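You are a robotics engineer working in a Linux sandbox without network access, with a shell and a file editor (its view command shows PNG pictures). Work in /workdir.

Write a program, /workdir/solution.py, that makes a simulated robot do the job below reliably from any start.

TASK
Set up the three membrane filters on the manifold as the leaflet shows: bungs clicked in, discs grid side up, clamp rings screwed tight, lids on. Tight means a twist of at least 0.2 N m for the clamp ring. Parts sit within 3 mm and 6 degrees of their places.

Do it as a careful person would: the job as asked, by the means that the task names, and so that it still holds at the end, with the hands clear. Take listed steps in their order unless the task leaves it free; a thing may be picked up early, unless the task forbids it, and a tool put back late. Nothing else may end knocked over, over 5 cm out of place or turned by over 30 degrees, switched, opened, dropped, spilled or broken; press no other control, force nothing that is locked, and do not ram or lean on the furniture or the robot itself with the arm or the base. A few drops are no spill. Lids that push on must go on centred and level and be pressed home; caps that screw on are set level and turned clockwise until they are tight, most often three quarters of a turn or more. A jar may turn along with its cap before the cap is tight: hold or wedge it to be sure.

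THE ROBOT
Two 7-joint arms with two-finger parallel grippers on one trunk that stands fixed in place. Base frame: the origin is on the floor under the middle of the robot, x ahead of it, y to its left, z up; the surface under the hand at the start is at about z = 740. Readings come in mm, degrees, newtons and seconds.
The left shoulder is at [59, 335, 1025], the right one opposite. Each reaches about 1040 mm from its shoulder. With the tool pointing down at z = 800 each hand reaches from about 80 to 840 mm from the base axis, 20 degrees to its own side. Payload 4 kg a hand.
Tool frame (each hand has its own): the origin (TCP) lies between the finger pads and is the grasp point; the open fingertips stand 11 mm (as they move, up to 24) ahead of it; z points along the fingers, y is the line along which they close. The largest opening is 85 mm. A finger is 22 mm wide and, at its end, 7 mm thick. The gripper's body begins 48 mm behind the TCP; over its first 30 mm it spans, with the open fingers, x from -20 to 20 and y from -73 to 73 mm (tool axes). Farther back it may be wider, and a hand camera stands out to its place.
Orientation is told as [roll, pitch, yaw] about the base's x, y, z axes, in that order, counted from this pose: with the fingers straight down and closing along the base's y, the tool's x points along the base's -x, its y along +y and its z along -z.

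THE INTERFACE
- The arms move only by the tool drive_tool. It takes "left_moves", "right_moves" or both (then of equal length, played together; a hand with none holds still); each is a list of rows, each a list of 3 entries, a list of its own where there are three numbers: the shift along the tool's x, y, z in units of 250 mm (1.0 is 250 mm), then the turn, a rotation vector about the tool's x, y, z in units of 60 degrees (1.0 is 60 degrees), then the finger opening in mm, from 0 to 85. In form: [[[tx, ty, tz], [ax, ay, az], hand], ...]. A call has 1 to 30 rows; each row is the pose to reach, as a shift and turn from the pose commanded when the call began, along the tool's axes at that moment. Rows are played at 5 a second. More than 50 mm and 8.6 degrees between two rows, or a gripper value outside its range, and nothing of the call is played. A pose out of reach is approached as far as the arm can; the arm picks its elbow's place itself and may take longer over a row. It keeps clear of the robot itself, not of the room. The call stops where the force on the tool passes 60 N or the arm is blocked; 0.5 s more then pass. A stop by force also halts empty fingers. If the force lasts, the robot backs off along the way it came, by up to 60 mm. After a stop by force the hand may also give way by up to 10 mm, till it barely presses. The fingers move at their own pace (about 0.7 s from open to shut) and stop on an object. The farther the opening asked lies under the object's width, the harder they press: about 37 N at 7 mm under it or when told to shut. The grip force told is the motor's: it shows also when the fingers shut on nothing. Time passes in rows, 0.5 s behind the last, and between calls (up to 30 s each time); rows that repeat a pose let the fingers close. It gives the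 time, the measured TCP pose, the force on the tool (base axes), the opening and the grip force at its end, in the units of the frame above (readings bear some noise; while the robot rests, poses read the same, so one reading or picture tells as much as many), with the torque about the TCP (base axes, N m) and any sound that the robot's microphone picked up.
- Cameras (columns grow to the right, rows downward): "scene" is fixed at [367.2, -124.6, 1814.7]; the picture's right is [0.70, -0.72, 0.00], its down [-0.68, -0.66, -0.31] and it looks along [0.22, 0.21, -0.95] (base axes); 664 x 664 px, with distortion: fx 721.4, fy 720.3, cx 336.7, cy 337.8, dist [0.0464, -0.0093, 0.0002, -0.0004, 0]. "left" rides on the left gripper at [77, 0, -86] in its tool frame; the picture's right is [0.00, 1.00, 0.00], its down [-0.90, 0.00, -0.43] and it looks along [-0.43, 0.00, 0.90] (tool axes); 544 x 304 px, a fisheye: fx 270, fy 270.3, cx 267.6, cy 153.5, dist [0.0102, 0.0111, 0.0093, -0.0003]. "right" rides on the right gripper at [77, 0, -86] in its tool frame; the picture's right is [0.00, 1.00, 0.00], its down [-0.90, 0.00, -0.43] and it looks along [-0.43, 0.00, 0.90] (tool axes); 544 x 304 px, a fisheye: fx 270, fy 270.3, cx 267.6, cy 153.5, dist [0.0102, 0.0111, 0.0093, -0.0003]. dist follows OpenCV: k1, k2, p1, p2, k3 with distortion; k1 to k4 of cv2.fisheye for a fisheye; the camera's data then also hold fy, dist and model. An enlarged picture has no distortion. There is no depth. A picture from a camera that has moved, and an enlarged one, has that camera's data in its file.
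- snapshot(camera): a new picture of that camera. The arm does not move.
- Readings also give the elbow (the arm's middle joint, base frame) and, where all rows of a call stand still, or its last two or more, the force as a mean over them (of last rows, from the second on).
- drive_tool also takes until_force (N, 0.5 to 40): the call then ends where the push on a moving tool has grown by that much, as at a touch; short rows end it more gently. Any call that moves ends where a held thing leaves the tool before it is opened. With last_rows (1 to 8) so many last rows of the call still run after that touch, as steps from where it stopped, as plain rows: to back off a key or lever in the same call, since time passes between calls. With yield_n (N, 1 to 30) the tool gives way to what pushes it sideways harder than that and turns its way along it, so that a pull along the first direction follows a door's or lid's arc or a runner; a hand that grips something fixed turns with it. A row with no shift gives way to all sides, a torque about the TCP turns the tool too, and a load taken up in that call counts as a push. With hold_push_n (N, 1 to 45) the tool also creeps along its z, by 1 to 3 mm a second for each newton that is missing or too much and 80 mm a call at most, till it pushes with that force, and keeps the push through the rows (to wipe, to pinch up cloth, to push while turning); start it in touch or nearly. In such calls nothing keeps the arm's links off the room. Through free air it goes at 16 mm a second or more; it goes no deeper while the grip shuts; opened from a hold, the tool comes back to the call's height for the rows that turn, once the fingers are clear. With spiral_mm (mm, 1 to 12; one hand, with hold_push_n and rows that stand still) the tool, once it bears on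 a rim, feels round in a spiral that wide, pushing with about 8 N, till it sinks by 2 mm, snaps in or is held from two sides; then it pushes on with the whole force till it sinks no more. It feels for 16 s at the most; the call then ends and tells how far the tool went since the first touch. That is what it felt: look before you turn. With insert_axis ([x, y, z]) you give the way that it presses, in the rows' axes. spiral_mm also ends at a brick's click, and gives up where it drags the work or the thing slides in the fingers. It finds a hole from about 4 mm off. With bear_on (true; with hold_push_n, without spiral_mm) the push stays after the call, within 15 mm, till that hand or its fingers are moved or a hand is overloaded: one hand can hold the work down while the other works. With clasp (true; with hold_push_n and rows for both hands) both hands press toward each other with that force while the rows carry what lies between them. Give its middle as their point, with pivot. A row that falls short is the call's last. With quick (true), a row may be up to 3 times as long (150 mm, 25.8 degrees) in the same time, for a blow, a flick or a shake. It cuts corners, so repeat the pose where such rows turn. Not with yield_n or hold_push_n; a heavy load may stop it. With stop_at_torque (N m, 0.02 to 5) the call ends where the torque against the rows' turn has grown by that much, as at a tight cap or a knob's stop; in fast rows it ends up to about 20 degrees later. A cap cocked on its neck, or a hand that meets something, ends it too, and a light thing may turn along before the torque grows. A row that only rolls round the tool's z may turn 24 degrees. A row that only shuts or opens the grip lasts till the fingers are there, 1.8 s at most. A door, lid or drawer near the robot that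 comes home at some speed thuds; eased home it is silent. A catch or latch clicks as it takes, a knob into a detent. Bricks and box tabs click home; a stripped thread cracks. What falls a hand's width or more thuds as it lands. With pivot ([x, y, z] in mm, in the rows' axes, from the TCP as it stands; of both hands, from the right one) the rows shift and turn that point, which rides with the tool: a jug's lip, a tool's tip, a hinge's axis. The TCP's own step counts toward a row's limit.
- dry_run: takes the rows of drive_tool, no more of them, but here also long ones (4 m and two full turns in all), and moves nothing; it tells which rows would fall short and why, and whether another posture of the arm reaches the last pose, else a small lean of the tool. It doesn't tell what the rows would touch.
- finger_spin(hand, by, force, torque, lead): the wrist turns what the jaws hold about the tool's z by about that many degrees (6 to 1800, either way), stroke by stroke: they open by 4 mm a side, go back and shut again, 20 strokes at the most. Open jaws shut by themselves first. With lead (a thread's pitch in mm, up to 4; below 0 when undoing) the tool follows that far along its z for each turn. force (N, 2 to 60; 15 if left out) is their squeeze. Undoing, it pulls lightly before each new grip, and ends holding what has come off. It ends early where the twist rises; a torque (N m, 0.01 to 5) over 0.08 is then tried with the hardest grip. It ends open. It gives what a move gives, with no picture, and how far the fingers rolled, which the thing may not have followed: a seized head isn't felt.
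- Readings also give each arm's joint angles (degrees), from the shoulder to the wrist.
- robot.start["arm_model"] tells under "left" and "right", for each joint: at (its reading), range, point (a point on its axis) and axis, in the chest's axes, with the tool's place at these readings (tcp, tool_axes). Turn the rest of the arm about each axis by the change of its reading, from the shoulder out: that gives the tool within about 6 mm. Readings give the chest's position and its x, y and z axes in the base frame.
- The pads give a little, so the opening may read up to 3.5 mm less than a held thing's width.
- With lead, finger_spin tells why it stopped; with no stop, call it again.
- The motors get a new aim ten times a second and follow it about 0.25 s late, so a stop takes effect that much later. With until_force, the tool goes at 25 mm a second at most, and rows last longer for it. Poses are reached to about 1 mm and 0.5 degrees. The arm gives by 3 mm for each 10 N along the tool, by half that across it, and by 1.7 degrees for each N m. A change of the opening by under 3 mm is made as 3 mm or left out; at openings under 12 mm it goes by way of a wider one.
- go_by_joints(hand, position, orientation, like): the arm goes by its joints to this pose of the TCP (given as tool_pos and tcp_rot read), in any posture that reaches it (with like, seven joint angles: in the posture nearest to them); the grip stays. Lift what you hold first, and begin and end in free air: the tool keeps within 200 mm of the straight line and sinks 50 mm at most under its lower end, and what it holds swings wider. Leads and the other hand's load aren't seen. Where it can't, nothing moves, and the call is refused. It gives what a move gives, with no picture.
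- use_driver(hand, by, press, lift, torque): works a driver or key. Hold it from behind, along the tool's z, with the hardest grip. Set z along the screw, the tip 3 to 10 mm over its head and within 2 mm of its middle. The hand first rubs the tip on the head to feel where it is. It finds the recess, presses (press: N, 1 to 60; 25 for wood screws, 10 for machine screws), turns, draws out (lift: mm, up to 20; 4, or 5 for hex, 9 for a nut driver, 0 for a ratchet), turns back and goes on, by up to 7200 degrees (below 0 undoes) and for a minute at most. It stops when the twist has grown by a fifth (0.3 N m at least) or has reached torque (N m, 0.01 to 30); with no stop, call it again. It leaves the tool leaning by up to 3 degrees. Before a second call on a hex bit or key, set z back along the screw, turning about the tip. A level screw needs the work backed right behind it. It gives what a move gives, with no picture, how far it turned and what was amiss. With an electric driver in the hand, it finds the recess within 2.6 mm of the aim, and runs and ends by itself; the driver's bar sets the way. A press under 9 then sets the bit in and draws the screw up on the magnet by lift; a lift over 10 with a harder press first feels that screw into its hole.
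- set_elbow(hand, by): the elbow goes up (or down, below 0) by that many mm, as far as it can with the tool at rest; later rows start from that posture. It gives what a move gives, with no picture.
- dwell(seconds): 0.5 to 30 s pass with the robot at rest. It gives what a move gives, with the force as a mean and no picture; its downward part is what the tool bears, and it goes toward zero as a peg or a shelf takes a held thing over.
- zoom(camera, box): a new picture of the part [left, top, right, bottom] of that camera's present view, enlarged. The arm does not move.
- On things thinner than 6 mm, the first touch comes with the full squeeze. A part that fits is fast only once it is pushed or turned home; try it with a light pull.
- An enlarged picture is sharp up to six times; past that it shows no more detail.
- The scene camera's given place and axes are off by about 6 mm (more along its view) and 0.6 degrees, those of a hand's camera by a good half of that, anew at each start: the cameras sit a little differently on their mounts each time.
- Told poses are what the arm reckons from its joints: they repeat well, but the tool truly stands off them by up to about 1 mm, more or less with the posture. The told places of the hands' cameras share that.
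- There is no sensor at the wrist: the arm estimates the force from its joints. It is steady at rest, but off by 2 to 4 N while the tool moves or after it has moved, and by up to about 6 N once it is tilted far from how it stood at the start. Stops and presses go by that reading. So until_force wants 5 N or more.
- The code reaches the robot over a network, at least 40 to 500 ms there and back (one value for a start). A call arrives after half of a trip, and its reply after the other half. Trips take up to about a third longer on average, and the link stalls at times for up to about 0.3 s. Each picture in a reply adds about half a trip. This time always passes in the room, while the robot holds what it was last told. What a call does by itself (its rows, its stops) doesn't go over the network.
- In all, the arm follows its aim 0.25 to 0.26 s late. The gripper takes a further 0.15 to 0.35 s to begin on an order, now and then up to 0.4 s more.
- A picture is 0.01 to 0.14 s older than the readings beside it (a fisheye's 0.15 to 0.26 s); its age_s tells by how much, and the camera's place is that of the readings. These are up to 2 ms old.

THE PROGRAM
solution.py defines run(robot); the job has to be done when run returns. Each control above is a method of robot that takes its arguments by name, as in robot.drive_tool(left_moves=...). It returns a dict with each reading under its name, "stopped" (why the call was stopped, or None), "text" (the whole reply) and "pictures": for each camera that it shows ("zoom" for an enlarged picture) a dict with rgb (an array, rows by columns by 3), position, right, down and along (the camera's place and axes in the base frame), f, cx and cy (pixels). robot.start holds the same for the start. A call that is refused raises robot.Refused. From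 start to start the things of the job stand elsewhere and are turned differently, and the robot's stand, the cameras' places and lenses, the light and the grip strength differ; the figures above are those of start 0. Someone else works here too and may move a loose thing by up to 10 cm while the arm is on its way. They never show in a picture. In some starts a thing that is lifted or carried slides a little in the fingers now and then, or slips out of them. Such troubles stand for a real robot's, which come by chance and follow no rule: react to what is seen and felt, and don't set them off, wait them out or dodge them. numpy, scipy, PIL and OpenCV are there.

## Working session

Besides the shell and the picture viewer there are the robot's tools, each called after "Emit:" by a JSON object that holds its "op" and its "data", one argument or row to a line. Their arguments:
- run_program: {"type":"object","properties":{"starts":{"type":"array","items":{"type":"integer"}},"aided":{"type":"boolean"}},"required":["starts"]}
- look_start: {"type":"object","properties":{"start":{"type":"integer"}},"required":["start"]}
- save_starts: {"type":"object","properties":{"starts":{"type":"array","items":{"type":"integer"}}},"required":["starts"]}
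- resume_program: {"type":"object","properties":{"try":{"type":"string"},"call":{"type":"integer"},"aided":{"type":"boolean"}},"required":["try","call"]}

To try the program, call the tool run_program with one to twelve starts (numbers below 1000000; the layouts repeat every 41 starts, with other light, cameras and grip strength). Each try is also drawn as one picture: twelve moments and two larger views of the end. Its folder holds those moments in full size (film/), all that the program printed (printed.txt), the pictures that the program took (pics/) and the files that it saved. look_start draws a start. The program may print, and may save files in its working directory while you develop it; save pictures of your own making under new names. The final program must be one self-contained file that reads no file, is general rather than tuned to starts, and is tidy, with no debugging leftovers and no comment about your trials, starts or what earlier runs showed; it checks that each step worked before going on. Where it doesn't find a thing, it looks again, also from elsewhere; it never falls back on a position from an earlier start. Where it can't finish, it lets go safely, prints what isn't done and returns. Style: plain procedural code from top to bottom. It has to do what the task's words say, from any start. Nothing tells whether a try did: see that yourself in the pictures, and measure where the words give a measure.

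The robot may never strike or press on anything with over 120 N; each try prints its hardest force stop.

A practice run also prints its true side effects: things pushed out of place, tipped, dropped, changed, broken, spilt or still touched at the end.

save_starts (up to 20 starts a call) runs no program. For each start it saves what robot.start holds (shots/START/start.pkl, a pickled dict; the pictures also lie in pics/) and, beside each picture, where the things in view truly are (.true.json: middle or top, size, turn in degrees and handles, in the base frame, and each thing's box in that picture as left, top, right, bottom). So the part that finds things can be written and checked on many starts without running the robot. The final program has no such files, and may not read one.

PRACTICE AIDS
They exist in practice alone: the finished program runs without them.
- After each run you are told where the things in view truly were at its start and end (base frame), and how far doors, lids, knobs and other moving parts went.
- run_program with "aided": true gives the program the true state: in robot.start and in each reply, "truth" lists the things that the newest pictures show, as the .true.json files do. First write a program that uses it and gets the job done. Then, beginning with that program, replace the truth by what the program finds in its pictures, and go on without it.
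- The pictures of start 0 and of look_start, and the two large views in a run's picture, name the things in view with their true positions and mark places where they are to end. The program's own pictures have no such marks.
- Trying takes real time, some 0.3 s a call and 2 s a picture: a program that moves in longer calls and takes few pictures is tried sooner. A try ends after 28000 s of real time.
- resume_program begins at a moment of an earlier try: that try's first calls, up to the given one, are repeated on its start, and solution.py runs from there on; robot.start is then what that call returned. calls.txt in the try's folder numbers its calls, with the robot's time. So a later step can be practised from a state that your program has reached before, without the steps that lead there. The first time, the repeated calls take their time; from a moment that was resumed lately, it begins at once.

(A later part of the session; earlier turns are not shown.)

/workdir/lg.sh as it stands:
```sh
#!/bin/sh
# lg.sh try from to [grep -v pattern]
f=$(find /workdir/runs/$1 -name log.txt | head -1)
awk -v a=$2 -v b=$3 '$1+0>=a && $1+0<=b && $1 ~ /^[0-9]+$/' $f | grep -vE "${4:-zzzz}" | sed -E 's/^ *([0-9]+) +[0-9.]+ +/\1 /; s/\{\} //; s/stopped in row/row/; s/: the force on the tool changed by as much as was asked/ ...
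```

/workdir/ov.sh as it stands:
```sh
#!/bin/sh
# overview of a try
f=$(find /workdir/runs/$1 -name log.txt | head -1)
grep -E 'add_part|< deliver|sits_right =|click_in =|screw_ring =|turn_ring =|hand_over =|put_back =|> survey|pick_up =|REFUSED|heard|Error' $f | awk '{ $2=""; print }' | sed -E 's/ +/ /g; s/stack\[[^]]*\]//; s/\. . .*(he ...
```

Emit:
{"op": "run_program", "data": {
  "starts": [10],
  "aided": true
}}

```text
start 10: the program ran to its end; ended at 157 s after 108 calls; force stops 0; side effects: mf leaflet is still touched; picture: runs/019_start10/film.png
truly, at the start (base frame, mm): filter manifold middle [570.0, 122.0, 774.0], turned -90.0 degrees; filter holder middle [625.0, 432.0, 769.0], turned 151.0 degrees; membrane disc middle [323.0, 340.0, 758.0], turned -90.0 degrees; filter funnel middle [405.0, 133.0, 772.0], turned -175.0 degrees; funnel lid middle [320.0, 122.0, 754.0], turned -180.0 degrees; filter holder middle [381.0, 514.0, 769.0], turned 113.0 degrees; membrane disc middle [395.0, 340.0, 758.0], turned -90.0 degrees; filter funnel middle [474.0, -50.0, 772.0], turned -25.0 degrees; funnel lid middle [474.0, 248.0, 754.0], turned -130.0 degrees; filter holder middle [300.0, 505.0, 769.0], turned 117.0 degrees; membrane disc middle [467.0, 340.0, 758.0], turned -90.0 degrees; filter funnel middle [509.0, -154.0, 772.0], turned -98.0 degrees; funnel lid middle [475.0, 166.0, 754.0], turned -10.0 degrees; rubber bung middle [317.0, 248.0, 753.0], turned 73.0 degrees; clamp ring middle [380.0, -2.0, 750.0], turned -84.0 degrees; rubber bung middle [403.0, 203.0, 753.0], turned 163.0 degrees
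truly, at the end (base frame, mm): filter manifold middle [570.0, 122.0, 774.0], turned -90.0 degrees; filter holder middle [625.0, 432.0, 769.0], turned 151.0 degrees; membrane disc middle [323.0, 340.0, 758.0], turned -90.0 degrees; filter funnel middle [405.0, 133.0, 772.0], turned -175.0 degrees; funnel lid middle [320.0, 122.0, 754.0], turned -180.0 degrees; filter holder middle [381.0, 514.0, 769.0], turned 113.0 degrees; membrane disc middle [395.0, 340.0, 758.0], turned -90.0 degrees; filter funnel middle [474.0, -50.0, 772.0], turned -25.0 degrees; funnel lid middle [474.0, 248.0, 754.0], turned -130.0 degrees; filter holder middle [300.0, 505.0, 769.0], turned 117.0 degrees; membrane disc middle [467.0, 340.0, 758.0], turned -90.0 degrees; filter funnel middle [509.0, -154.0, 772.0], turned -98.0 degrees; funnel lid middle [475.0, 166.0, 754.0], turned -10.0 degrees; rubber bung middle [317.0, 248.0, 753.0], turned 73.0 degrees; clamp ring middle [380.0, -2.0, 750.0], turned -84.0 degrees; rubber bung middle [403.0, 203.0, 753.0], turned 163.0 degrees
```

```bash
cd /workdir; cat runs/019_start10/exp.txt | sed -E 's/ +/ /g; s/\[ /[/g'
```

```text
arrived [-0.30715723 -0.36693868 -0.40007842]
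still [0 0 0] err [-0.2 -0.3 -0.1] [0.0, -0.1, 165.1] 9.4
still [0 0 0] err [-0.2 -0.3 -0.1] [0.0, -0.2, 165.1] 10.5
still [0 0 0] err [-0.2 -0.3 -0.1] [0.0, -0.2, 165.1] 11.6
one [0.2 0. 0. ] err [-0.4 -0.3 -0.1] [0.0, -0.2, 165.1] 12.6
one [-0.2 -0. -0. ] err [-0.2 -0.3 -0.1] [0.0, -0.2, 165.1] 13.6
one [0.4 0. 0. ] err [0.3 -0.4 0.1] [0.0, -0.2, 165.1] 14.7
one [-0.4 -0. -0. ] err [0.3 -0.4 0.3] [0.0, -0.1, 165.1] 15.7
one [0.8 0. 0. ] err [-0.5 -0.4 0.2] [0.0, -0.2, 165.1] 16.8
one [-0.8 -0. -0. ] err [0.3 -0.4 0.2] [0.0, -0.2, 165.1] 17.8
one [2. 0. 0.] err [0.1 0.4 0.5] [0.0, -0.1, 165.1] 18.8
one [-2. -0. -0.] err [-0.1 -0.3 -0.1] [0.0, -0.2, 165.1] 19.9
one [0. 0.2 0. ] err [0.1 -0.3 -0. ] [0.0, -0.2, 165.1] 20.9
one [-0. -0.2 -0. ] err [0.1 -0.1 -0. ] [0.0, -0.2, 165.1] 22.0
one [0. 0.4 0. ] err [0.1 -0.5 -0. ] [0.0, -0.2, 165.1] 23.0
one [-0. -0.4 -0. ] err [0.1 -0.1 -0. ] [0.0, -0.2, 165.1] 24.1
one [0. 0.8 0. ] err [0.2 0.1 -0.2] [0.0, -0.2, 165.1] 25.1
one [-0. -0.8 -0. ] err [-0. -0.4 -0. ] [0.0, -0.1, 165.1] 26.1
one [0. 2. 0.] err [0.3 0. -0.2] [0.0, -0.2, 165.1] 27.2
one [-0. -2. -0.] err [-0.2 -0.5 -0. ] [0.0, -0.1, 165.1] 28.2
one [0. 0. 0.2] err [-0.1 -0.3 -0.3] [0.0, -0.2, 165.1] 29.3
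one [-0. -0. -0.2] err [-0.1 -0.3 -0.1] [0.0, -0.2, 165.1] 30.4
one [0. 0. 0.4] err [-0.1 -0.3 -0.5] [0.0, -0.2, 165.1] 31.4
one [-0. -0. -0.4] err [-0.1 -0.3 -0.1] [0.0, -0.2, 165.1] 32.4
one [0. 0. 0.8] err [-0.1 -0.3 0.2] [0.0, -0.1, 165.1] 33.5
one [-0. -0. -0.8] err [-0.2 -0.3 0.1] [0.0, -0.2, 165.1] 34.5
one [0. 0. 2.] err [0.2 -0.3 0.4] [0.0, -0.1, 165.1] 35.6
one [-0. -0. -2.] err [-0.2 -0.1 -0.2] [0.0, -0.2, 165.1] 36.6
hold [0.4 0. 0. ] err [-0.5 -0.1 0.1] [0.0, -0.2, 165.1] 38.6
hold [-0.4 -0. -0. ] err [-0.1 -0.1 0.1] [0.0, -0.2, 165.1] 40.7
hold [0.8 0. 0. ] err [0.1 -0.3 0.1] [0.0, -0.2, 165.1] 42.7
hold [-0.8 -0. -0. ] err [-0. -0.3 0.1] [0.0, -0.2, 165.1] 44.7
hold [0. 0.4 0. ] err [-0. -0.7 0.1] [0.0, -0.2, 165.1] 46.8
hold [-0. -0.4 -0. ] err [-0. -0.3 0.1] [0.0, -0.2, 165.1] 48.9
hold [0. 0.8 0. ] err [-0. 0. -0.] [0.0, -0.2, 165.1] 50.9
hold [-0. -0.8 -0. ] err [-0. -0.2 0.1] [0.0, -0.2, 165.1] 53.0
slow [0.8 0. 0. ] err [0.4 -0.5 0.1] [0.0, -0.2, 165.1] 55.0
slow [-0.8 -0. -0. ] err [-0. -0.4 0.4] [0.0, -0.1, 165.1] 57.0
slow [0. 0.8 0. ] err [0.1 0.2 -0. ] [0.0, -0.2, 165.1] 59.1
slow [-0. -0.8 -0. ] err [-0. -0.2 0.1] [0.0, -0.2, 165.1] 61.1
down [0. 0. -4.] err [0.3 0. 0.2] [0.0, -0.2, 165.1] 62.2
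down [0. 0. -4.] err [0.4 -0.2 -0.5] [0.0, -0.2, 165.1] 63.2
down [0. 0. -4.] err [-0.5 -0.1 -0.3] [0.0, -0.2, 165.1] 64.3
down [0. 0. -4.] err [0.1 -0.2 -0.2] [0.0, -0.2, 165.1] 65.3
down [0. 0. -4.] err [-0.1 -0.1 -0.2] [0.0, -0.2, 165.1] 66.4
downF [0. 0. -3.] err [-0.1 -0.1 -0.4] [0.0, -0.2, 165.1] 67.6
downF [0. 0. -3.] err [-0.2 -0.2 -0.7] [0.0, -0.2, 165.1] 68.9
downF [0. 0. -3.] err [-0. -0.2 0.5] [0.0, -0.2, 165.1] 70.2
downF [0. 0. -3.] err [0.4 0. -0.3] [0.0, -0.2, 165.1] 71.4
up [0. 0. 32.] err [0.1 0. 0.4] [0.0, -0.1, 165.1] 72.7
downslow [0. 0. -16.] err [0.2 -0.2 -0.2] [0.0, -0.2, 165.1] 75.1
downslow [0. 0. -16.] err [0.1 -0.2 0.1] [0.0, -0.2, 165.1] 77.5
still5 [0 0 0] err [-0. -0.2 0.2] [0.0, -0.2, 165.1] 79.4
still5 [0 0 0] err [-0. -0.2 0.2] [0.0, -0.2, 165.1] 81.3
arrived [-0.0516382 -0.39797924 0.01161092]
still [0 0 0] err [-0.2 -0.2 0. ] [0.0, 24.1, 149.9] 85.3
still [0 0 0] err [-0.2 -0.1 0. ] [0.0, 24.1, 149.9] 86.3
still [0 0 0] err [-0.2 -0.1 0. ] [0.0, 24.1, 149.9] 87.5
one [0.2 0. 0. ] err [-0.4 -0.1 0. ] [0.0, 24.1, 149.9] 88.5
one [-0.2 -0. -0. ] err [-0.2 -0.1 0. ] [0.0, 24.1, 149.9] 89.6
one [0.4 0. 0. ] err [-0.6 -0.1 0. ] [0.0, 24.1, 149.9] 90.6
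one [-0.4 -0. -0. ] err [-0.2 -0.1 0. ] [0.0, 24.1, 149.9] 91.7
one [0.8 0. 0. ] err [0. 0. 0.3] [0.0, 24.1, 150.0] 92.7
one [-0.8 -0. -0. ] err [-0.1 0. 0.3] [0.0, 24.1, 149.9] 93.7
one [2. 0. 0.] err [0. -0.6 0.5] [0.0, 24.1, 150.0] 94.8
one [-2. -0. -0.] err [-0.2 -0.2 0.2] [0.0, 24.1, 149.9] 95.8
one [0. 0.2 0. ] err [0.1 0.1 -0.2] [0.0, 24.1, 149.9] 96.9
one [-0. -0.2 -0. ] err [0.2 0.3 -0.1] [0.0, 24.1, 149.9] 97.9
one [0. 0.4 0. ] err [0.2 -0.1 -0.1] [0.0, 24.1, 149.9] 98.9
one [-0. -0.4 -0. ] err [0.1 0.2 -0.1] [0.0, 24.1, 149.9] 99.9
one [0. 0.8 0. ] err [0.3 0.4 -0.3] [0.0, 24.1, 149.9] 101.0
one [-0. -0.8 -0. ] err [0. 0.1 0.1] [0.0, 24.1, 149.9] 102.0
one [0. 2. 0.] err [0.3 -0.2 0.7] [0.0, 24.1, 149.9] 103.1
one [-0. -2. -0.] err [0. -0.2 -0.5] [0.0, 24.0, 149.9] 104.1
one [0. 0. 0.2] err [-0.3 0. 0.3] [0.0, 24.0, 149.9] 105.2
one [-0. -0. -0.2] err [0. 0. -0.2] [0.0, 24.1, 149.9] 106.3
one [0. 0. 0.4] err [-0.1 -0.2 0.3] [0.0, 24.1, 149.9] 107.3
one [-0. -0. -0.4] err [-0.1 -0.2 -0.3] [0.0, 24.1, 149.9] 108.4
one [0. 0. 0.8] err [-0.3 0. -0.1] [0.0, 24.1, 149.9] 109.4
one [-0. -0. -0.8] err [-0.3 -0.2 -0.3] [0.0, 24.1, 149.9] 110.5
one [0. 0. 2.] err [-0.1 -0.2 -0.1] [0.0, 24.1, 149.9] 111.5
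one [-0. -0. -2.] err [-0.1 -0.5 0.1] [0.0, 24.1, 149.9] 112.6
hold [0.4 0. 0. ] err [-0.5 -0.4 0. ] [0.0, 24.1, 149.9] 114.6
hold [-0.4 -0. -0. ] err [-0.1 -0.4 0. ] [0.0, 24.1, 149.9] 116.6
hold [0.8 0. 0. ] err [0. -0.3 0. ] [0.0, 24.1, 149.9] 118.7
hold [-0.8 -0. -0. ] err [-0.3 -0.2 0.1] [0.0, 24.1, 149.9] 120.7
hold [0. 0.4 0. ] err [0.2 0.4 0.1] [0.0, 24.1, 149.9] 122.8
hold [-0. -0.4 -0. ] err [-0.3 -0.3 0. ] [0.0, 24.1, 149.9] 124.8
hold [0. 0.8 0. ] err [0.1 -0.1 0. ] [0.0, 24.1, 149.9] 126.9
hold [-0. -0.8 -0. ] err [-0.2 0. 0.1] [0.0, 24.1, 149.9] 128.9
slow [0.8 0. 0. ] err [-0.1 -0.4 -0.2] [0.0, 24.0, 149.9] 130.9
slow [-0.8 -0. -0. ] err [-0.2 -0.3 0.2] [0.0, 24.1, 149.9] 133.0
slow [0. 0.8 0. ] err [0. -0.1 0.2] [0.0, 24.1, 149.9] 135.0
slow [-0. -0.8 -0. ] err [0. 0.7 0.1] [0.0, 24.1, 149.9] 137.1
down [0. 0. -4.] err [-0.4 -0.5 1. ] [-0.1, 24.1, 149.9] 138.1
down [0. 0. -4.] err [-0.6 1. 2.2] [-0.3, 24.2, 150.0] 139.2
down [0. 0. -4.] err [0.1 0.6 2.4] [-0.3, 24.2, 150.0] 140.2
down [0. 0. -4.] err [-0.2 1. 2. ] [-0.3, 24.2, 150.0] 141.3
down [0. 0. -4.] err [-0.8 0.3 1.9] [-0.2, 24.1, 150.0] 142.3
downF [0. 0. -3.] err [-0.4 0. 1.5] [-0.2, 24.1, 149.9] 143.6
downF [0. 0. -3.] err [0.3 0. 1.7] [-0.2, 24.2, 149.9] 144.9
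downF [0. 0. -3.] err [-0.4 -0.2 2.6] [-0.3, 24.2, 149.9] 146.2
downF [0. 0. -3.] err [-0.6 -0.2 1.1] [-0.2, 24.1, 149.9] 147.4
up [0. 0. 32.] err [0.3 0.3 0.7] [0.0, 24.0, 149.9] 148.6
downslow [0. 0. -16.] err [0.2 -0.1 0.4] [0.0, 24.1, 149.9] 151.1
downslow [0. 0. -16.] err [-0.4 0. 2.5] [-0.3, 24.2, 149.9] 153.5
still5 [0 0 0] err [-0.4 0.1 1.5] [-0.2, 24.1, 149.9] 155.3
still5 [0 0 0] err [-0.5 0.1 1.5] [-0.2, 24.1, 149.9] 157.2
```

```bash
cd /workdir && ./lg.sh 018_start0 1128 1148 '> |settle|14 30'; echo; ./lg.sh 018_start0 1371 1390 '> |settle|14 30'; echo; ./ov.sh 018_start4 | tail -7 | cut -c1-400; ./lg.sh 018_start10 1233 1251 '> |settle|14 30'
```

```text
1128 . d r [728.1,-98.7,908.7] [0.5,24.2,-163.7] F [-0.1,0.9,0.1] op 37.2 16.5 
1128 < travel right [19.9 44.7 0.0 70.2 3.0 41.1 -5.8] = True
1129 . d r [728.2,-98.7,909.2] [0.5,24.2,-163.7] F [-0.7,1.2,0.7] op 37.2 16.9 
1130 < locate disc@[730.1 -98.3 882.1]^[-0.1 0.0] 5 4 = disc@[730.1 -98.6 882.5]^[2.8 1.0] sh0.67 #166
1130 < measure_load right = 2.98
1131 < locate holder@[765.9 -87.4 796.0]^[0.0 0.0] 7 0.50 = holder@[764.7 -87.1 795.5]^[-0.0 0.0] sh0.78 #168
1132 . d r [761.8,-86.6,899.0] [0.4,27.1,-163.9] F [-1.4,1.4,2.2] op 37.2 16.8 
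1133 . d r [761.2,-88.4,900.3] [0.2,27.1,-164.0] F [-1.3,1.8,1.3] op 37.2 16.8 
1134 . d r [762.1,-87.2,899.9] [0.2,27.1,-164.0] F [-1.8,1.2,1.5] op 37.2 16.8 
1135 . d r [761.1,-88.3,900.9] [0.2,27.1,-164.0] F [-1.2,1.0,1.0] op 37.2 16.2 
1136 . d r [760.7,-88.2,899.1] [0.2,27.1,-164.0] F [-0.3,1.0,1.1] op 37.2 16.6 
1137 . d r [762.0,-87.2,892.8] [0.2,27.1,-164.0] F [-1.3,2.0,2.0] op 37.2 17.5 
1138 . d r [761.4,-87.8,887.0] [0.2,27.1,-164.0] F [0.0,-0.2,2.3] op 37.2 17.3 
1139 . d r [761.8,-87.7,883.7] [0.2,27.1,-164.0] F [-0.6,0.7,2.9] op 37.2 16.9 
1140 . d r [761.7,-87.5,882.9] [0.2,27.1,-164.0] F [-0.9,0.5,2.7] op 37.2 17.0 
1141 . d r [761.1,-87.5,879.0] [0.2,27.1,-164.0] F [-0.8,0.7,3.5] op 37.2 17.1 
1142 . d r [760.9,-87.7,878.9] [0.0,27.3,-164.1] F [-0.8,0.1,3.0] op 37.2 16.6 STOP row 2 (right hand) touch; the commanded pose now lies on the
1143 . d r [760.7,-87.9,879.0] [0.0,27.3,-164.1] F [-0.9,0.1,2.5] op 37.2 17.1 STOP row 2 (right hand) touch; the commanded pose now lies on the
1143 < feel_along right [761.5 -87.7 876.1] [-0.0 -0.0 -1.0] (16.00,11.00,8.00,6.00,2.00,-4) 6 = 2.89
1144 . d r [760.7,-87.9,878.9] [0.1,27.3,-164.1] F [-0.5,0.4,1.8] op 47.1 0.0 
1145 . d r [761.6,-87.5,905.3] [0.1,27.3,-164.1] F [-1.8,0.9,-0.4] op 47.5 0.0 
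1145 < deliver = True
1145 < fetch = right
1146 . d r [761.6,-87.4,904.9] [0.1,27.3,-164.1] F [-1.4,0.8,-0.2] op 70.3 0.0 
1147 . d r [761.6,-87.4,904.9] [0.1,27.3,-164.1] F [-1.4,0.8,-0.2] op 70.3 0.0 
1148 < locate disc@[764.7 -87.1 849.5]^[0.0 0.0] 4 2 () = disc@[765.4 -86.9 856.0]^[0.3 0.1] sh0.79 #169
1148 < locate disc@[764.7 -87.1 849.5]^[0.0 0.0] 14 18 ([1.0 0.0 0.0],[0.0 1.0 0.0]) = disc@[766.3 -86.8 859.2]^[0.2 -0.0] sh0.86 #170
1148 < sits_right = False
1148 < plan_grasp disc@[766.3 -86.8 859.2]^[0.2 -0.0] sh0.86 stack[764.7 -87.1 -0.5] = (right,0,24,[19.6 48.8 0.0 56.6 2.3 51.0 -5.8])

1371 . d l [723.2,26.3,951.2] [-0.4,24.3,149.3] F [-0.8,0.6,1.2] op 42.9 17.9 
1371 < travel left [23.4 45.7 0.0 60.4 -3.5 49.9 8.7] = True
1372 . d l [722.5,26.6,947.6] [-0.4,24.0,149.3] F [0.2,0.1,-1.9] op 42.9 18.0 
1373 < locate funnel@[725.5 25.9 886.4]^[-0.3 -0.1] 5 4 = funnel@[724.5 25.8 882.9]^[0.1 -0.4] sh0.82 #215
1373 < measure_load left = 0.39
1374 < locate disc@[757.4 7.0 849.5]^[0.0 0.0] 7 0.50 = disc@[758.6 8.1 854.8]^[-0.0 -0.0] sh0.52 #217
1375 . d l [755.8,9.3,945.7] [0.3,24.5,149.6] F [-2.2,-1.6,-1.5] op 42.9 17.3 
1376 . d l [757.2,9.2,946.1] [-0.4,24.1,149.3] F [0.1,0.0,-0.5] op 42.9 17.4 
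1377 . d l [756.6,9.8,946.1] [-0.4,24.2,149.3] F [0.0,-1.3,-1.4] op 42.9 18.3 
1378 . d l [755.9,9.0,944.4] [-0.4,24.1,149.3] F [0.4,-0.3,-0.4] op 42.9 17.3 
1379 . d l [756.7,9.8,945.5] [-0.4,24.1,149.4] F [0.4,-0.9,-0.8] op 42.9 18.0 
1380 . d l [756.3,9.0,937.4] [-0.4,24.1,149.4] F [0.7,0.9,1.0] op 42.9 17.6 
1381 . d l [756.8,8.9,932.8] [-0.4,24.1,149.3] F [0.7,0.7,-0.9] op 42.9 18.2 
1382 . d l [756.7,9.0,929.2] [-0.4,24.1,149.3] F [1.4,-0.3,1.2] op 42.9 18.0 
1383 . d l [757.0,9.0,928.0] [-0.4,24.1,149.3] F [1.5,-1.5,1.1] op 42.9 18.0 
1384 . d l [756.6,8.4,923.0] [-0.4,24.1,149.3] F [2.2,1.2,1.4] op 42.9 17.7 
1385 . d l [756.4,8.7,919.8] [-0.4,24.1,149.3] F [0.3,-0.5,0.3] op 42.9 17.8 
1385 < feel_along left [756.5 9.0 923.4] [-0.0 -0.0 -1.0] (14.00,9.00,6.00,4.00,0.00,-4) 6 = -3.63
1386 . d l [756.4,8.6,919.8] [-0.4,24.2,149.3] F [0.2,-0.5,1.1] op 53.2 0.2 
1387 . d l [756.1,9.5,971.5] [-0.4,24.2,149.3] F [-1.1,1.1,-0.6] op 53.2 0.1 
1387 < deliver = True
1387 < fetch = left
1388 . d l [756.0,9.5,971.2] [-0.4,24.1,149.3] F [-1.1,1.1,-0.7] op 70.3 0.0 
1389 . d l [756.0,9.5,971.3] [-0.4,24.1,149.3] F [-1.1,1.1,-0.6] op 70.3 0.1 
1390 < locate funnel@[758.6 8.1 858.8]^[0.0 0.0] 4 2 () = funnel@[758.4 7.8 853.9]^[-0.1 0.0] sh0.89 #218
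1390 < locate funnel@[758.6 8.1 858.8]^[0.0 0.0] 14 18 ([1.0 0.0 0.0],[0.0 1.0 0.0]) = funnel@[758.4 7.8 853.9]^[-0.1 0.0] sh0.89 #219
1390 < sits_right = False
1390 < plan_grasp funnel@[758.4 7.8 853.9]^[-0.1 0.0] sh0.89 stack[758.6 8.1 4.8] = (left,0,24,[23.6 51.0 0.0 42.4 -2.9 62.6 7.2])

1107 add_part bung ;1128 pick_up=(right,0);1160 deliver=True;1163 sits_right=True;1174 heard: snap;1176 click_in=True;1176 add_part=True
1176 add_part holder ;1191 pick_up=(left,0);1209 deliver=True;1212 sits_right=True;1212 add_part=True
1212 add_part holder ;1236 pick_up=(left,1);1257 hand_over=True;1276 deliver=True;1279 sits_right=True;1279 add_part=True
1279 add_part disc ;1297 pick_up=(left,0);1316 deliver=True;1319 sits_right=True;1319 add_part=True
1319 add_part disc ;1341 pick_up=(left,0);1356 deliver=True;1359 sits_right=True;1359 add_part=True
1359 add_part funnel ;1379 pick_up=(left,0);1396 deliver=True;1399 sits_right=False;1420 pick_up=(left,0);1433 deliver=True;1436 sits_right=False;1451 pick_up=(left,0);1465 deliver=True;1468 sits_right=False;1488 pick_up=(left,0);1503 deliver=True;1506 sits_right=False;1506 survey;1526 pick_up=None;1526 survey;1545 pick_up=None;1545 survey;1564 pick_up=None;1564 survey;1583 add_part=False
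1583 add_part funnel ;1583 pick_up=None;1583 survey;1602 pick_up=None;1602 survey;1621 pick_up=None;1621 survey;1640 pick_up=None;1640 survey;1659 pick_up=None;1659 survey;1678 pick_up=None;1678 survey;1697 pick_up=None;1697 survey;1716 add_part=False;
1233 . d l [543.8,41.0,946.1] [0.2,0.6,149.9] F [-1.0,1.3,-0.3] op 43.6 19.1 
1234 < locate funnel@[543.6 40.4 884.7]^[-0.1 0.3] 5 4 = funnel@[543.3 40.7 884.5]^[-0.0 0.1] sh0.70 #262
1234 < measure_load left = 0.14
1235 < locate disc@[568.8 26.5 850.5]^[0.0 0.0] 7 0.50 = disc@[570.0 26.5 854.2]^[0.0 -0.0] sh0.62 #264
1236 . d l [570.5,27.4,942.1] [-0.1,0.1,149.9] F [-0.2,1.2,-0.4] op 43.6 18.5 
1237 . d l [571.1,26.7,942.0] [0.3,0.8,149.9] F [-1.1,1.5,-0.8] op 43.6 19.4 
1238 . d l [570.1,26.6,941.7] [0.2,0.7,149.9] F [0.2,1.1,-0.5] op 43.6 19.6 
1239 . d l [570.6,26.5,941.0] [0.3,0.7,149.9] F [-0.5,1.8,-1.4] op 43.6 19.6 
1240 . d l [570.6,26.4,942.3] [0.2,0.7,149.9] F [-0.2,1.2,-0.6] op 43.6 19.5 
1241 . d l [570.7,27.2,933.7] [0.3,0.7,149.9] F [-1.3,1.5,0.2] op 43.6 18.9 
1242 . d l [570.3,27.0,928.5] [0.2,0.7,149.9] F [-0.6,0.4,0.3] op 43.6 19.6 
1243 . d l [570.2,26.9,926.0] [0.2,0.7,149.9] F [0.3,1.1,-0.2] op 43.6 19.0 
1244 . d l [570.1,26.9,923.4] [0.2,0.7,149.9] F [-0.5,1.9,0.0] op 43.6 19.2 
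1245 . d l [571.1,26.7,920.0] [0.2,0.7,149.9] F [-0.6,1.3,1.0] op 43.6 19.4 
1246 . d l [570.3,26.8,916.8] [0.3,0.7,149.9] F [-0.1,1.1,0.6] op 43.6 19.2 
1246 < feel_along left [570.5 26.9 919.8] [-0.0 -0.0 -1.0] (14.00,9.00,6.00,4.00,0.00,-4) 6 = -3.00
1247 . d l [570.3,27.0,916.5] [0.3,0.7,149.9] F [0.2,1.1,1.0] op 54.0 0.0 
1248 . d l [570.6,26.8,967.8] [0.3,0.7,149.9] F [0.4,2.3,0.0] op 54.0 0.1 
1248 < deliver = True
1248 < fetch = left
1249 . d l [570.7,26.8,967.5] [0.3,0.7,149.9] F [0.4,2.2,0.0] op 70.0 0.0 
1250 . d l [570.7,26.7,967.5] [0.3,0.7,149.9] F [0.4,2.2,0.0] op 70.0 0.1 
1251 < locate funnel@[570.0 26.5 858.2]^[0.0 0.0] 4 2 () = funnel@[570.0 26.6 854.0]^[0.1 0.0] sh0.77 #265
1251 < locate funnel@[570.0 26.5 858.2]^[0.0 0.0] 14 18 ([1.0 0.0 0.0],[0.0 1.0 0.0]) = funnel@[570.0 26.6 854.1]^[0.1 0.0] sh0.77 #266
1251 < sits_right = False
1251 < plan_grasp funnel@[570.0 26.6 854.1]^[0.1 0.0] sh0.77 stack[570.0 26.5 4.2] = (left,0,0,[30.6 42.2 0.0 55.5 -0.1 82.4 -0.6])
```

```bash
cd /workdir && ls && cat mk.sh && wc src/* && cat src/a_base.py src/b_motion.py
```

```text
__pycache__
dat.py
devlog.py
exp.py
expbase.py
geo.py
lg.sh
lib.py
lib0.py
m1.png
m2.png
m3.png
mk.sh
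mont.py
mounts.pkl
obs.pkl
ov.sh
pics
pk.pkl
runs
shots
solution.py
src
start0
t1.py
t2.py
t3.py
t4.py
t5.py
t6.py
t7.py
t8.py
t9.py
truth.py
#!/bin/sh
cat /workdir/src/[a-z]_*.py > /workdir/solution.py
[ "$1" = final ] || cat /workdir/devlog.py $1 >> /workdir/solution.py
python -m py_compile /workdir/solution.py && wc -l /workdir/solution.py
  216  1307  9378 src/a_base.py
  178  1176  8884 src/b_motion.py
  215  1603 11803 src/c_vision.py
  227  1412 11182 src/d_survey.py
  235  1405 10679 src/e_grasp.py
  248  1600 12246 src/f_build.py
 1319  8503 64172 total
"""Sets up three membrane filters on a vacuum manifold.

The hand cameras survey the table and calibrate themselves on a clamp ring. Every part is a solid
of revolution, so one edge model serves to find it on the table, to measure how it sits in the
fingers and to check it on the manifold. Lengths are in mm, angles in degrees, forces in N.
"""
import cv2
import numpy as np
from scipy.optimize import least_squares
from scipy.spatial.transform import Rotation

HANDS = ("left", "right")
AHEAD, LEFT, UP = np.eye(3)
FINGERS_DOWN = np.diag([-1.0, 1.0, -1.0])
TABLE = 740.0
REST = {"left": (330, 300, 1110), "right": (340, -430, 1120)}

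# The parts in the leaflet's order, and the height of each one's underside once it is in place.
ORDER = ("socket", "bung", "holder", "disc", "funnel", "ring", "lid")
SEAT = dict(zip(ORDER, TABLE + np.array([48, 54, 56, 110, 114, 110, 171])))
SOCKET_PITCH = 95.0

# Each part as tubes (inner radius, outer radius, from height, to height) and rims (radius, height).
TUBES = {
    "socket": [(14.15, 17.45, 4, 18.8), (15.4, 17.45, 18.8, 20)],
    "bung": [(4.75, 13.8, 0.7, 14.6), (4.75, 17.5, 14.6, 24.8), (6.2, 17.5, 24.8, 26)],
    "holder": [(0, 4.5, 0, 24), (0, 20, 24, 45), (0, 24.95, 45, 54), (19.45, 24.95, 54, 57), (20.4, 24.95, 57, 58)],
    "disc": [(0, 18.95, 1, 5.3), (0, 18.2, 5.3, 6)],
    "funnel": [(19.65, 24.45, 0.5, 5), (19.65, 21.95, 5, 64)],
    "ring": [(25.4, 29.5, 1, 18), (22.6, 29.5, 18, 20)],
    "lid": [(0, 18.5, 0, 7), (0, 23, 7, 10), (0, 22, 10, 11), (0, 7, 11, 25.5), (0, 5.5, 25.5, 27)],
}
RIMS = {
    "socket": [(17.45, 20), (15.4, 20), (14.15, 18.8)],
    "bung": [(17.5, 26), (6.2, 26), (4.75, 24.8), (17.5, 14.6), (13.8, 0.7), (4.75, 0.7)],
    "holder": [(24.95, 58), (20.4, 58), (19.45, 57), (24.95, 45), (20, 24), (4.5, 0)],
    "disc": [(18.2, 6), (18.95, 5.3), (18.95, 1)],
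    "funnel": [(21.95, 64), (19.65, 64), (24.45, 0.5)],
    "ring": [(29.5, 20), (22.6, 20), (29.5, 1), (25.4, 1)],
    "lid": [(23, 10), (22, 11), (23, 7), (5.5, 27), (7, 25.5), (18.5, 0)],
}
HEIGHT = {kind: tubes[-1][3] for kind, tubes in TUBES.items()}
RADIUS = {kind: max(tube[1] for tube in tubes) for kind, tubes in TUBES.items()}

# How far above level a part's axis points in the ways it can lie when it is not upright.
FALLEN = {"bung": (-90, 0, 15), "holder": (13,), "disc": (), "funnel": (-90, -2), "ring": (-90, 0), "lid": (-90, -46)}

# Grips from a part's top and from its underside: width, opening to ask, height of the fingertips.
GRIP = {
    "bung": ((34, 30, 16.5), (27, 23, 11)),
    "holder": ((49.6, 46, 43), (39.6, 36, 37)),
    "disc": ((38, 35.5, 1.2), (38, 35.5, 4.5)),
    "funnel": ((43.5, 39.5, 40), (48.5, 45, 10)),
    "ring": ((58.4, 54, 10.5), (58.4, 54, 9)),
    "lid": ((14, 12, 12.5), (37, 34, 6)),
}

now = {}      # the newest readings
arms = {}     # each arm's joint model and rest posture
asked = {}    # the finger opening last asked of each hand
held = {}     # for a hand that carries a part: the part, in the tool's frame
lens = {}     # each hand camera as told, in the tool's frame
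mount = {}    # each hand camera's error: shift and turn in its own axes
world = {}    # loose parts, stacks on the manifold, boxes to keep clear of, and what has happened


# ---------------------------------------------------------------- geometry and kinematics

def unit(v):
    return v / (np.linalg.norm(v, axis=-1, keepdims=True) + 1e-12)


def angle(a, b):
    return float(np.degrees(np.arccos(np.clip(a @ b, -1, 1))))


def apart(a, b):
    """Distance as seen from above."""
    return float(np.hypot(a[0] - b[0], a[1] - b[1]))


def turn(axis, degrees):
    return Rotation.from_rotvec(np.multiply.outer(np.radians(degrees), axis)).as_matrix()


def towards(a, b):
    """The smallest turn that takes direction a to direction b."""
    return turn(unit(np.cross(a, b)), angle(a, b))


def frame(axis):
    """Axes whose z is this axis and whose y is level."""
    side = LEFT if abs(axis[2]) > 0.99 else np.cross(UP, axis)
    front = unit(np.cross(side, axis))
    return np.column_stack([front, np.cross(axis, front), axis])


def attitude(yaw, lean):
    """Tool axes with the fingers down, leaning about the line along which they close."""
    return turn(UP, yaw) @ FINGERS_DOWN @ turn(LEFT, lean)


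def grid(xs, ys, zs=(0,)):
    return np.stack(np.meshgrid(xs, ys, zs, indexing="ij"), -1).reshape(-1, 3).astype(float)


def make_part(kind, base, axis=UP):
    """A part by the middle of its underside and the direction to its top."""
    return {"kind": kind, "base": np.array(base, float), "axis": np.array(axis, float)}


def moved(part, place, spin):
    return make_part(part["kind"], place + spin @ part["base"], spin @ part["axis"])


def relative(part, place, spin):
    return make_part(part["kind"], (part["base"] - place) @ spin, part["axis"] @ spin)


def middle(part):
    return part["base"] + part["axis"] * HEIGHT[part["kind"]] / 2


def skin(part):
    """Points on the part's outer edges."""
    a = np.radians(np.arange(0, 360, 45))
    rings = [np.c_[r * np.cos(a), r * np.sin(a), 0 * a + z] for _, r, *ends in TUBES[part["kind"]] for z in ends]
    return part["base"] + np.vstack(rings) @ frame(part["axis"]).T


def pose(hand):
    spin = Rotation.from_euler("xyz", now[hand + "_tcp_rot"], degrees=True)
    return np.array(now[hand + "_tool_pos"], float), spin.as_matrix() @ FINGERS_DOWN


def joints(hand):
    return np.array(now[hand + "_joint angles"], float)


def other(hand):
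    return HANDS[1 - HANDS.index(hand)]


def forward(hand, q):
    """Tool places, tool axes, joint points and joint axes for rows of joint angles."""
    arm = arms[hand]
    spin, shift = np.tile(np.eye(3), (len(q), 1, 1)), np.zeros((len(q), 3))
    points, axes = [], []
    for point, axis, change in zip(arm["point"], arm["axis"], (q - arm["at"]).T):
        points.append(spin @ point + shift)
        axes.append(spin @ axis)
        spin = spin @ turn(axis, change)
        shift = points[-1] - spin @ point
    return spin @ arm["tcp"] + shift, spin @ arm["axes"], np.stack(points, 1), np.stack(axes, 1)


def inverse(hand, places, spins, near=None):
    """Elbow-up joint angles for tool poses, and the degrees left to the nearest limit."""
    arm = arms[hand]
    shoulder, elbow, wrist = arm["point"][[1, 3, 5]]
    upper, fore = np.linalg.norm(elbow - shoulder), np.linalg.norm(wrist - elbow)
    goal = places - np.linalg.norm(arm["tcp"] - wrist) * spins[..., 2]
    span = goal - [*arm["point"][0, :2], shoulder[2]]
    reach = np.clip(np.linalg.norm(span, axis=1), 200, upper + fore - 2)
    q = np.zeros((len(goal), 7))
    q[:, 0] = np.arctan2(span[:, 1], span[:, 0]) * arm["axis"][0, 2]
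    q[:, 1] = np.arccos(unit(span)[:, 2]) - np.arccos((reach**2 + upper**2 - fore**2) / (2 * upper * reach))
    q[:, 3] = np.arccos((reach**2 - upper**2 - fore**2) / (2 * upper * fore))
    q = np.degrees(q)
    if near is not None:
        q[:, 2] = near[..., 2]
    for _ in range(7):
        _, _, points, axes = forward(hand, q)
        lever = np.cross(axes[:, [0, 1, 3]], points[:, [5]] - points[:, [0, 1, 3]])
        step = np.linalg.solve(lever @ lever.transpose(0, 2, 1) + 4 * np.eye(3),
                               lever @ (goal - points[:, 5])[:, :, None])
        q[:, [0, 1, 3]] += np.clip(np.degrees(step[:, :, 0]), -25, 25)
    _, straight, points, axes = forward(hand, q)
    basis = np.stack([np.cross(axes[:, 5], axes[:, 4]), axes[:, 5], axes[:, 4]], 2)
    m = basis.transpose(0, 2, 1) @ spins @ straight.transpose(0, 2, 1) @ basis
    q[:, 4] = np.degrees(np.arctan2(m[:, 1, 2], m[:, 0, 2]))
    q[:, 5] = np.degrees(np.arccos(np.clip(m[:, 2, 2], -1, 1)))
    q[:, 6] = np.degrees(np.arctan2(m[:, 2, 1], -m[:, 2, 0]))
    mirror = (q * [1, 1, 1, 1, 1, -1, 1] + [180, 180, 180, 180, 360, 180, 360]) % 360 - 180
    if near is None:
        swap = np.abs(q[:, 4]) > 100
    else:
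        swap = np.abs(mirror - near)[:, 4:6].sum(1) < np.abs(q - near)[:, 4:6].sum(1)
    q = np.where(swap[:, None], mirror, q)
    slack = np.minimum(q - arm["range"][:, 0], arm["range"][:, 1] - q).min(1)
    slack = np.minimum(slack, np.minimum(q[:, 3] - 18, np.abs(q[:, 5]) - 8))
    slack[np.linalg.norm(goal - points[:, 5], axis=1) > 1] = -99
    return q, slack


def read_robot(start):
    now.update(start)
    world.update(parts=[], stacks=[], boxes=[], surveys=0, snaps=0, dropped=set())
    held.clear()
    origin, chest = np.array(start["chest position"]), np.array(start["chest axes"])
    for hand in HANDS:
        model, picture = start["arm_model"][hand], start["pictures"][hand]
        arms[hand] = {
            "at": np.array(model["at"]),
            "range": np.array(model["range"]),
            "point": origin + np.array(model["point"]) @ chest,
            "axis": unit(np.array(model["axis"]) @ chest),
            "tcp": origin + np.array(model["tcp"]) @ chest,
            "axes": Rotation.from_matrix((np.array(model["tool_axes"]) @ chest).T).as_matrix(),
        }
        arms[hand]["rest"] = inverse(hand, np.array([REST[hand]]), attitude(180, 0))[0][0]
        place, spin = pose(hand)
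        lens[hand] = {**picture, "position": (picture["position"] - place) @ spin}
        lens[hand].update({name: picture[name] @ spin for name in ("right", "down", "along")})
        mount[hand] = np.zeros(6)
        asked[hand] = 85.0


# ---------------------------------------------------------------- clearance and motion

def fingertip(opening):
    """How far the fingertips stand ahead of the TCP."""
    return np.sqrt(57.15**2 - (opening / 2 - 5.5)**2) - 32.6


def hull(opening):
    """The gripper with its camera as balls (x, y, z, radius) in the tool's frame."""
    gap, tip = opening / 2, fingertip(opening)
    balls = [(0, 0, -88, 30), (0, 0, -115, 38), (0, 0, -150, 44), (0, 0, -190, 44), (0, 0, -230, 44),
             (0, 0, -270, 46), (83, 0, -94, 22), (83, 0, -110, 22), (55, 0, -120, 16), (58, 0, -155, 20),
             (-39, 0, -95, 19), (-39, 0, -112, 19)]
    finger = ((3.5, 3.5, 3.5), (4.5, 12, 4), (6, 22, 5), (9, 33, 6), (17, 43, 7), (24, 51, 7))
    for s in (-1, 1):
        balls += [(55, 30 * s, -155, 21), (0, 28 * s, -85, 22), (0, 60 * s, -84, 10),
                  (0, s * (gap / 2 + 42), tip / 2 - 68, 9)]
        for x in (-1, 1):
            balls += [(7.5 * x, s * (gap + y), tip - z, r) for y, z, r in finger]
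            balls += [(13 * x, s * (gap + 7.5), tip - 44.5, 6.5), (13 * x, s * (gap / 2 + 10), tip / 2 - 61, 6.5)]
    return np.array(balls, float)


def bulk(hand, q, opening, load=None):
    """Centres and radii of balls that cover the arm and its load, for rows of joint angles."""
    places, spins, points, _ = forward(hand, q)
    balls = hull(opening)
    if load:
        balls = np.vstack([balls, np.insert(skin(load), 3, 2.0, axis=1)])
    share = np.linspace(0, 1, 6)[:, None]
    centres = [places[:, None] + balls[:, :3] @ spins.transpose(0, 2, 1),
               points[:, [5]] * (1 - share) + points[:, [3]] * share,
               points[:, [3]] * (1 - share[1:3]) + points[:, [1]] * share[1:3]]
    return np.concatenate(centres, 1), np.r_[balls[:, 3], 56, 46, 46, 46, 50, 64, 52, 50]


def posts(skip):
    """Upright cylinders (place, radius, top) round all that stands about, except at skip."""
    found = [(arms[hand]["point"][0], 55, arms[hand]["point"][1, 2] + 60) for hand in HANDS]
    for part in world["parts"]:
        points = skin(part)
        radius = np.linalg.norm((points - middle(part))[:, :2], axis=1).max()
        found.append((middle(part), radius, points[:, 2].max()))
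    for stack in world["stacks"]:
        found += [(stack["place"], RADIUS[kind], SEAT[kind] + HEIGHT[kind]) for kind in stack["has"]]
    return [post for post in found if skip is None or apart(post[0], skip) > 15]


def room_gap(hand, q, opening, load=None, skip=None, floor=TABLE):
    """Distance to the surroundings; fingertips may come nearer to the floor than the rest."""
    centres, radii = bulk(hand, q, opening, load)
    gap = centres[..., 2] - floor + 14 * (radii < 5)
    for place, radius, top in posts(skip):
        side, over = np.linalg.norm(centres[..., :2] - place[:2], axis=2) - radius, centres[..., 2] - top
        gap = np.minimum(gap, np.where((side > 0) & (over > 0), np.hypot(side, over), np.maximum(side, over)))
    for centre, axes, half in world["boxes"]:
        out = np.abs((centres - centre) @ axes) - half
        gap = np.minimum(gap, np.linalg.norm(np.maximum(out, 0), axis=2) + np.minimum(out.max(2), 0))
    return (gap - radii).min(1)


def arm_gap(hand, q, opening, their_q, their_opening):
    """Distance to the other arm, which has one posture for all rows or one for each."""
    mine, radii = bulk(hand, q, opening)
    theirs, sizes = bulk(other(hand), np.atleast_2d(their_q), their_opening)
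    square = (mine**2).sum(2)[:, :, None] + (theirs**2).sum(2)[:, None] - 2 * mine @ theirs.transpose(0, 2, 1)
    return (np.sqrt(np.abs(square)) - radii[:, None] - sizes).min((1, 2))


def crowding(gap):
    return np.where(gap > -6, np.maximum(16 - gap, 0)**2 / 16 + 5 * np.maximum(3 - gap, 0), np.inf)


def rate(hand, stations, spins, opening, load=None, skip=None):
    """Postures at the first station, and a cost, for candidates that each pass all stations in one attitude."""
    first, cost = inverse(hand, stations[0], spins)[0], np.zeros(len(spins))
    for places in stations:
        load = load if places is stations[0] else None
        q, slack = inverse(hand, places, spins, first)
        fine = np.isfinite(cost) & (slack > 3) & (np.abs(q - first).max(1) < 50)
        cost[~fine] = np.inf
        if fine.any():
            gap = np.minimum(room_gap(hand, q[fine], opening, load, skip),
                             arm_gap(hand, q[fine], opening, arms[other(hand)]["rest"], 85) - 25)
            cost[fine] = np.maximum(cost[fine], crowding(gap) + np.maximum(22 - slack[fine], 0) / 4)
    return first, cost + np.abs(first[:, 6]) / 120 + np.abs(first[:, 4]) / 60


def follow(robot, hand, poses, **options):
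    """Plays tool poses as rows; gives the reason if the call was stopped."""
    here, facing = pose(hand)
    rows = [[((place - here) @ facing / 250).tolist(),
             (Rotation.from_matrix(facing.T @ spin).as_rotvec(degrees=True) / 60).tolist(), float(asked[hand])]
            for place, spin in poses]
    now.update(robot.drive_tool(**{hand + "_moves": rows}, **options))
    world["snaps"] += "snap" in now["text"].partition("heard:")[2].partition("\n")[0]
    return now["stopped"]


def glide(robot, hand, place=None, spin=None, step=40.0, **options):
    """Moves in a straight line."""
    here, facing = pose(hand)
    shift = np.zeros(3) if place is None else place - here
    swing = np.zeros(3) if spin is None else Rotation.from_matrix(spin @ facing.T).as_rotvec(degrees=True)
    count = int(min(max(np.linalg.norm(shift) / step, np.linalg.norm(swing) / 8), 28)) + 1
    shares = np.arange(1, count + 1) / count
    return follow(robot, hand, [(here + s * shift, turn(swing, s) @ facing) for s in shares], **options)


def settle(robot, hand, place, spin, within=0.5):
    """Corrects the tool's place until the readings agree with it."""
    for attempt in range(5):
        if glide(robot, hand, place, spin if attempt < 2 else None, step=25):
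            return False
        if np.linalg.norm(pose(hand)[0] - place) < within:
            break
    return np.linalg.norm(pose(hand)[0] - place) < 3


def feel_along(robot, hand, goal, way, stages, force):
    """Nears the goal along a line until something resists, correcting sideways at each stage; gives what is left."""
    for left in stages:
        if all(glide(robot, hand, goal - left * way, step=5, until_force=force) for _ in range(2)):
            break
    return (goal - pose(hand)[0]) @ way


def set_fingers(robot, hand, opening):
    if opening != asked[hand]:
        asked[hand] = opening
        glide(robot, hand)


def swing_to(robot, hand, q):
    places, spins, _, _ = forward(hand, q[None])
    angles = Rotation.from_matrix(spins[0] @ FINGERS_DOWN).as_euler("xyz", degrees=True)
    now.update(robot.go_by_joints(hand=hand, position=places[0].tolist(), orientation=angles.tolist(),
                                  like=q.tolist()))
    return now["stopped"]


def path_is_clear(hand, first, last):
    """Whether the way by the joints stays above the loose parts and clear of everything else."""
    path = np.linspace(first, last, 30)
    gap = np.minimum(room_gap(hand, path, asked[hand], held.get(hand), floor=TABLE + 74),
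                     arm_gap(hand, path, asked[hand], joints(other(hand)), asked[other(hand)]) - 20)
    places = forward(hand, path)[0]
    near_ends = [gap[i] + np.linalg.norm(places - places[i], axis=1) / 6 - 2.5 for i in (0, -1)]
    return (gap >= np.minimum(22, np.minimum(*near_ends))).all()


def travel(robot, hand, q):
    """Takes the arm to a posture, as low as is safe, if need be by way of its rest posture."""
    lifts = np.array([0, 35, 70, 110, 160, 230])
    stops = []
    for posture in (joints(hand), q):
        places, spins, _, _ = forward(hand, posture[None])
        raised, slack = inverse(hand, places + lifts[:, None] * UP, spins[0], posture)
        stops.append([(0, posture)] + [(lifts[i], raised[i]) for i in range(1, len(lifts)) if slack[i] > 0])
    routes = [(up + down + 1000 * len(via), up, [first, *via, last], down)
              for up, first in stops[0] for down, last in stops[1] for via in ([], [arms[hand]["rest"]])]
    for _, up, postures, down in sorted(routes, key=lambda route: route[0]):
        if all(path_is_clear(hand, a, b) for a, b in zip(postures, postures[1:])):
            try:
                if up and glide(robot, hand, pose(hand)[0] + up * UP):
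                    return False
                if any(swing_to(robot, hand, posture) for posture in postures[1:]):
                    return False
            except robot.Refused:
                return False
            return not (down and glide(robot, hand, pose(hand)[0] - down * UP))
    return False


def park(robot, hand):
    return np.abs(joints(hand) - arms[hand]["rest"]).max() < 5 or travel(robot, hand, arms[hand]["rest"])
```

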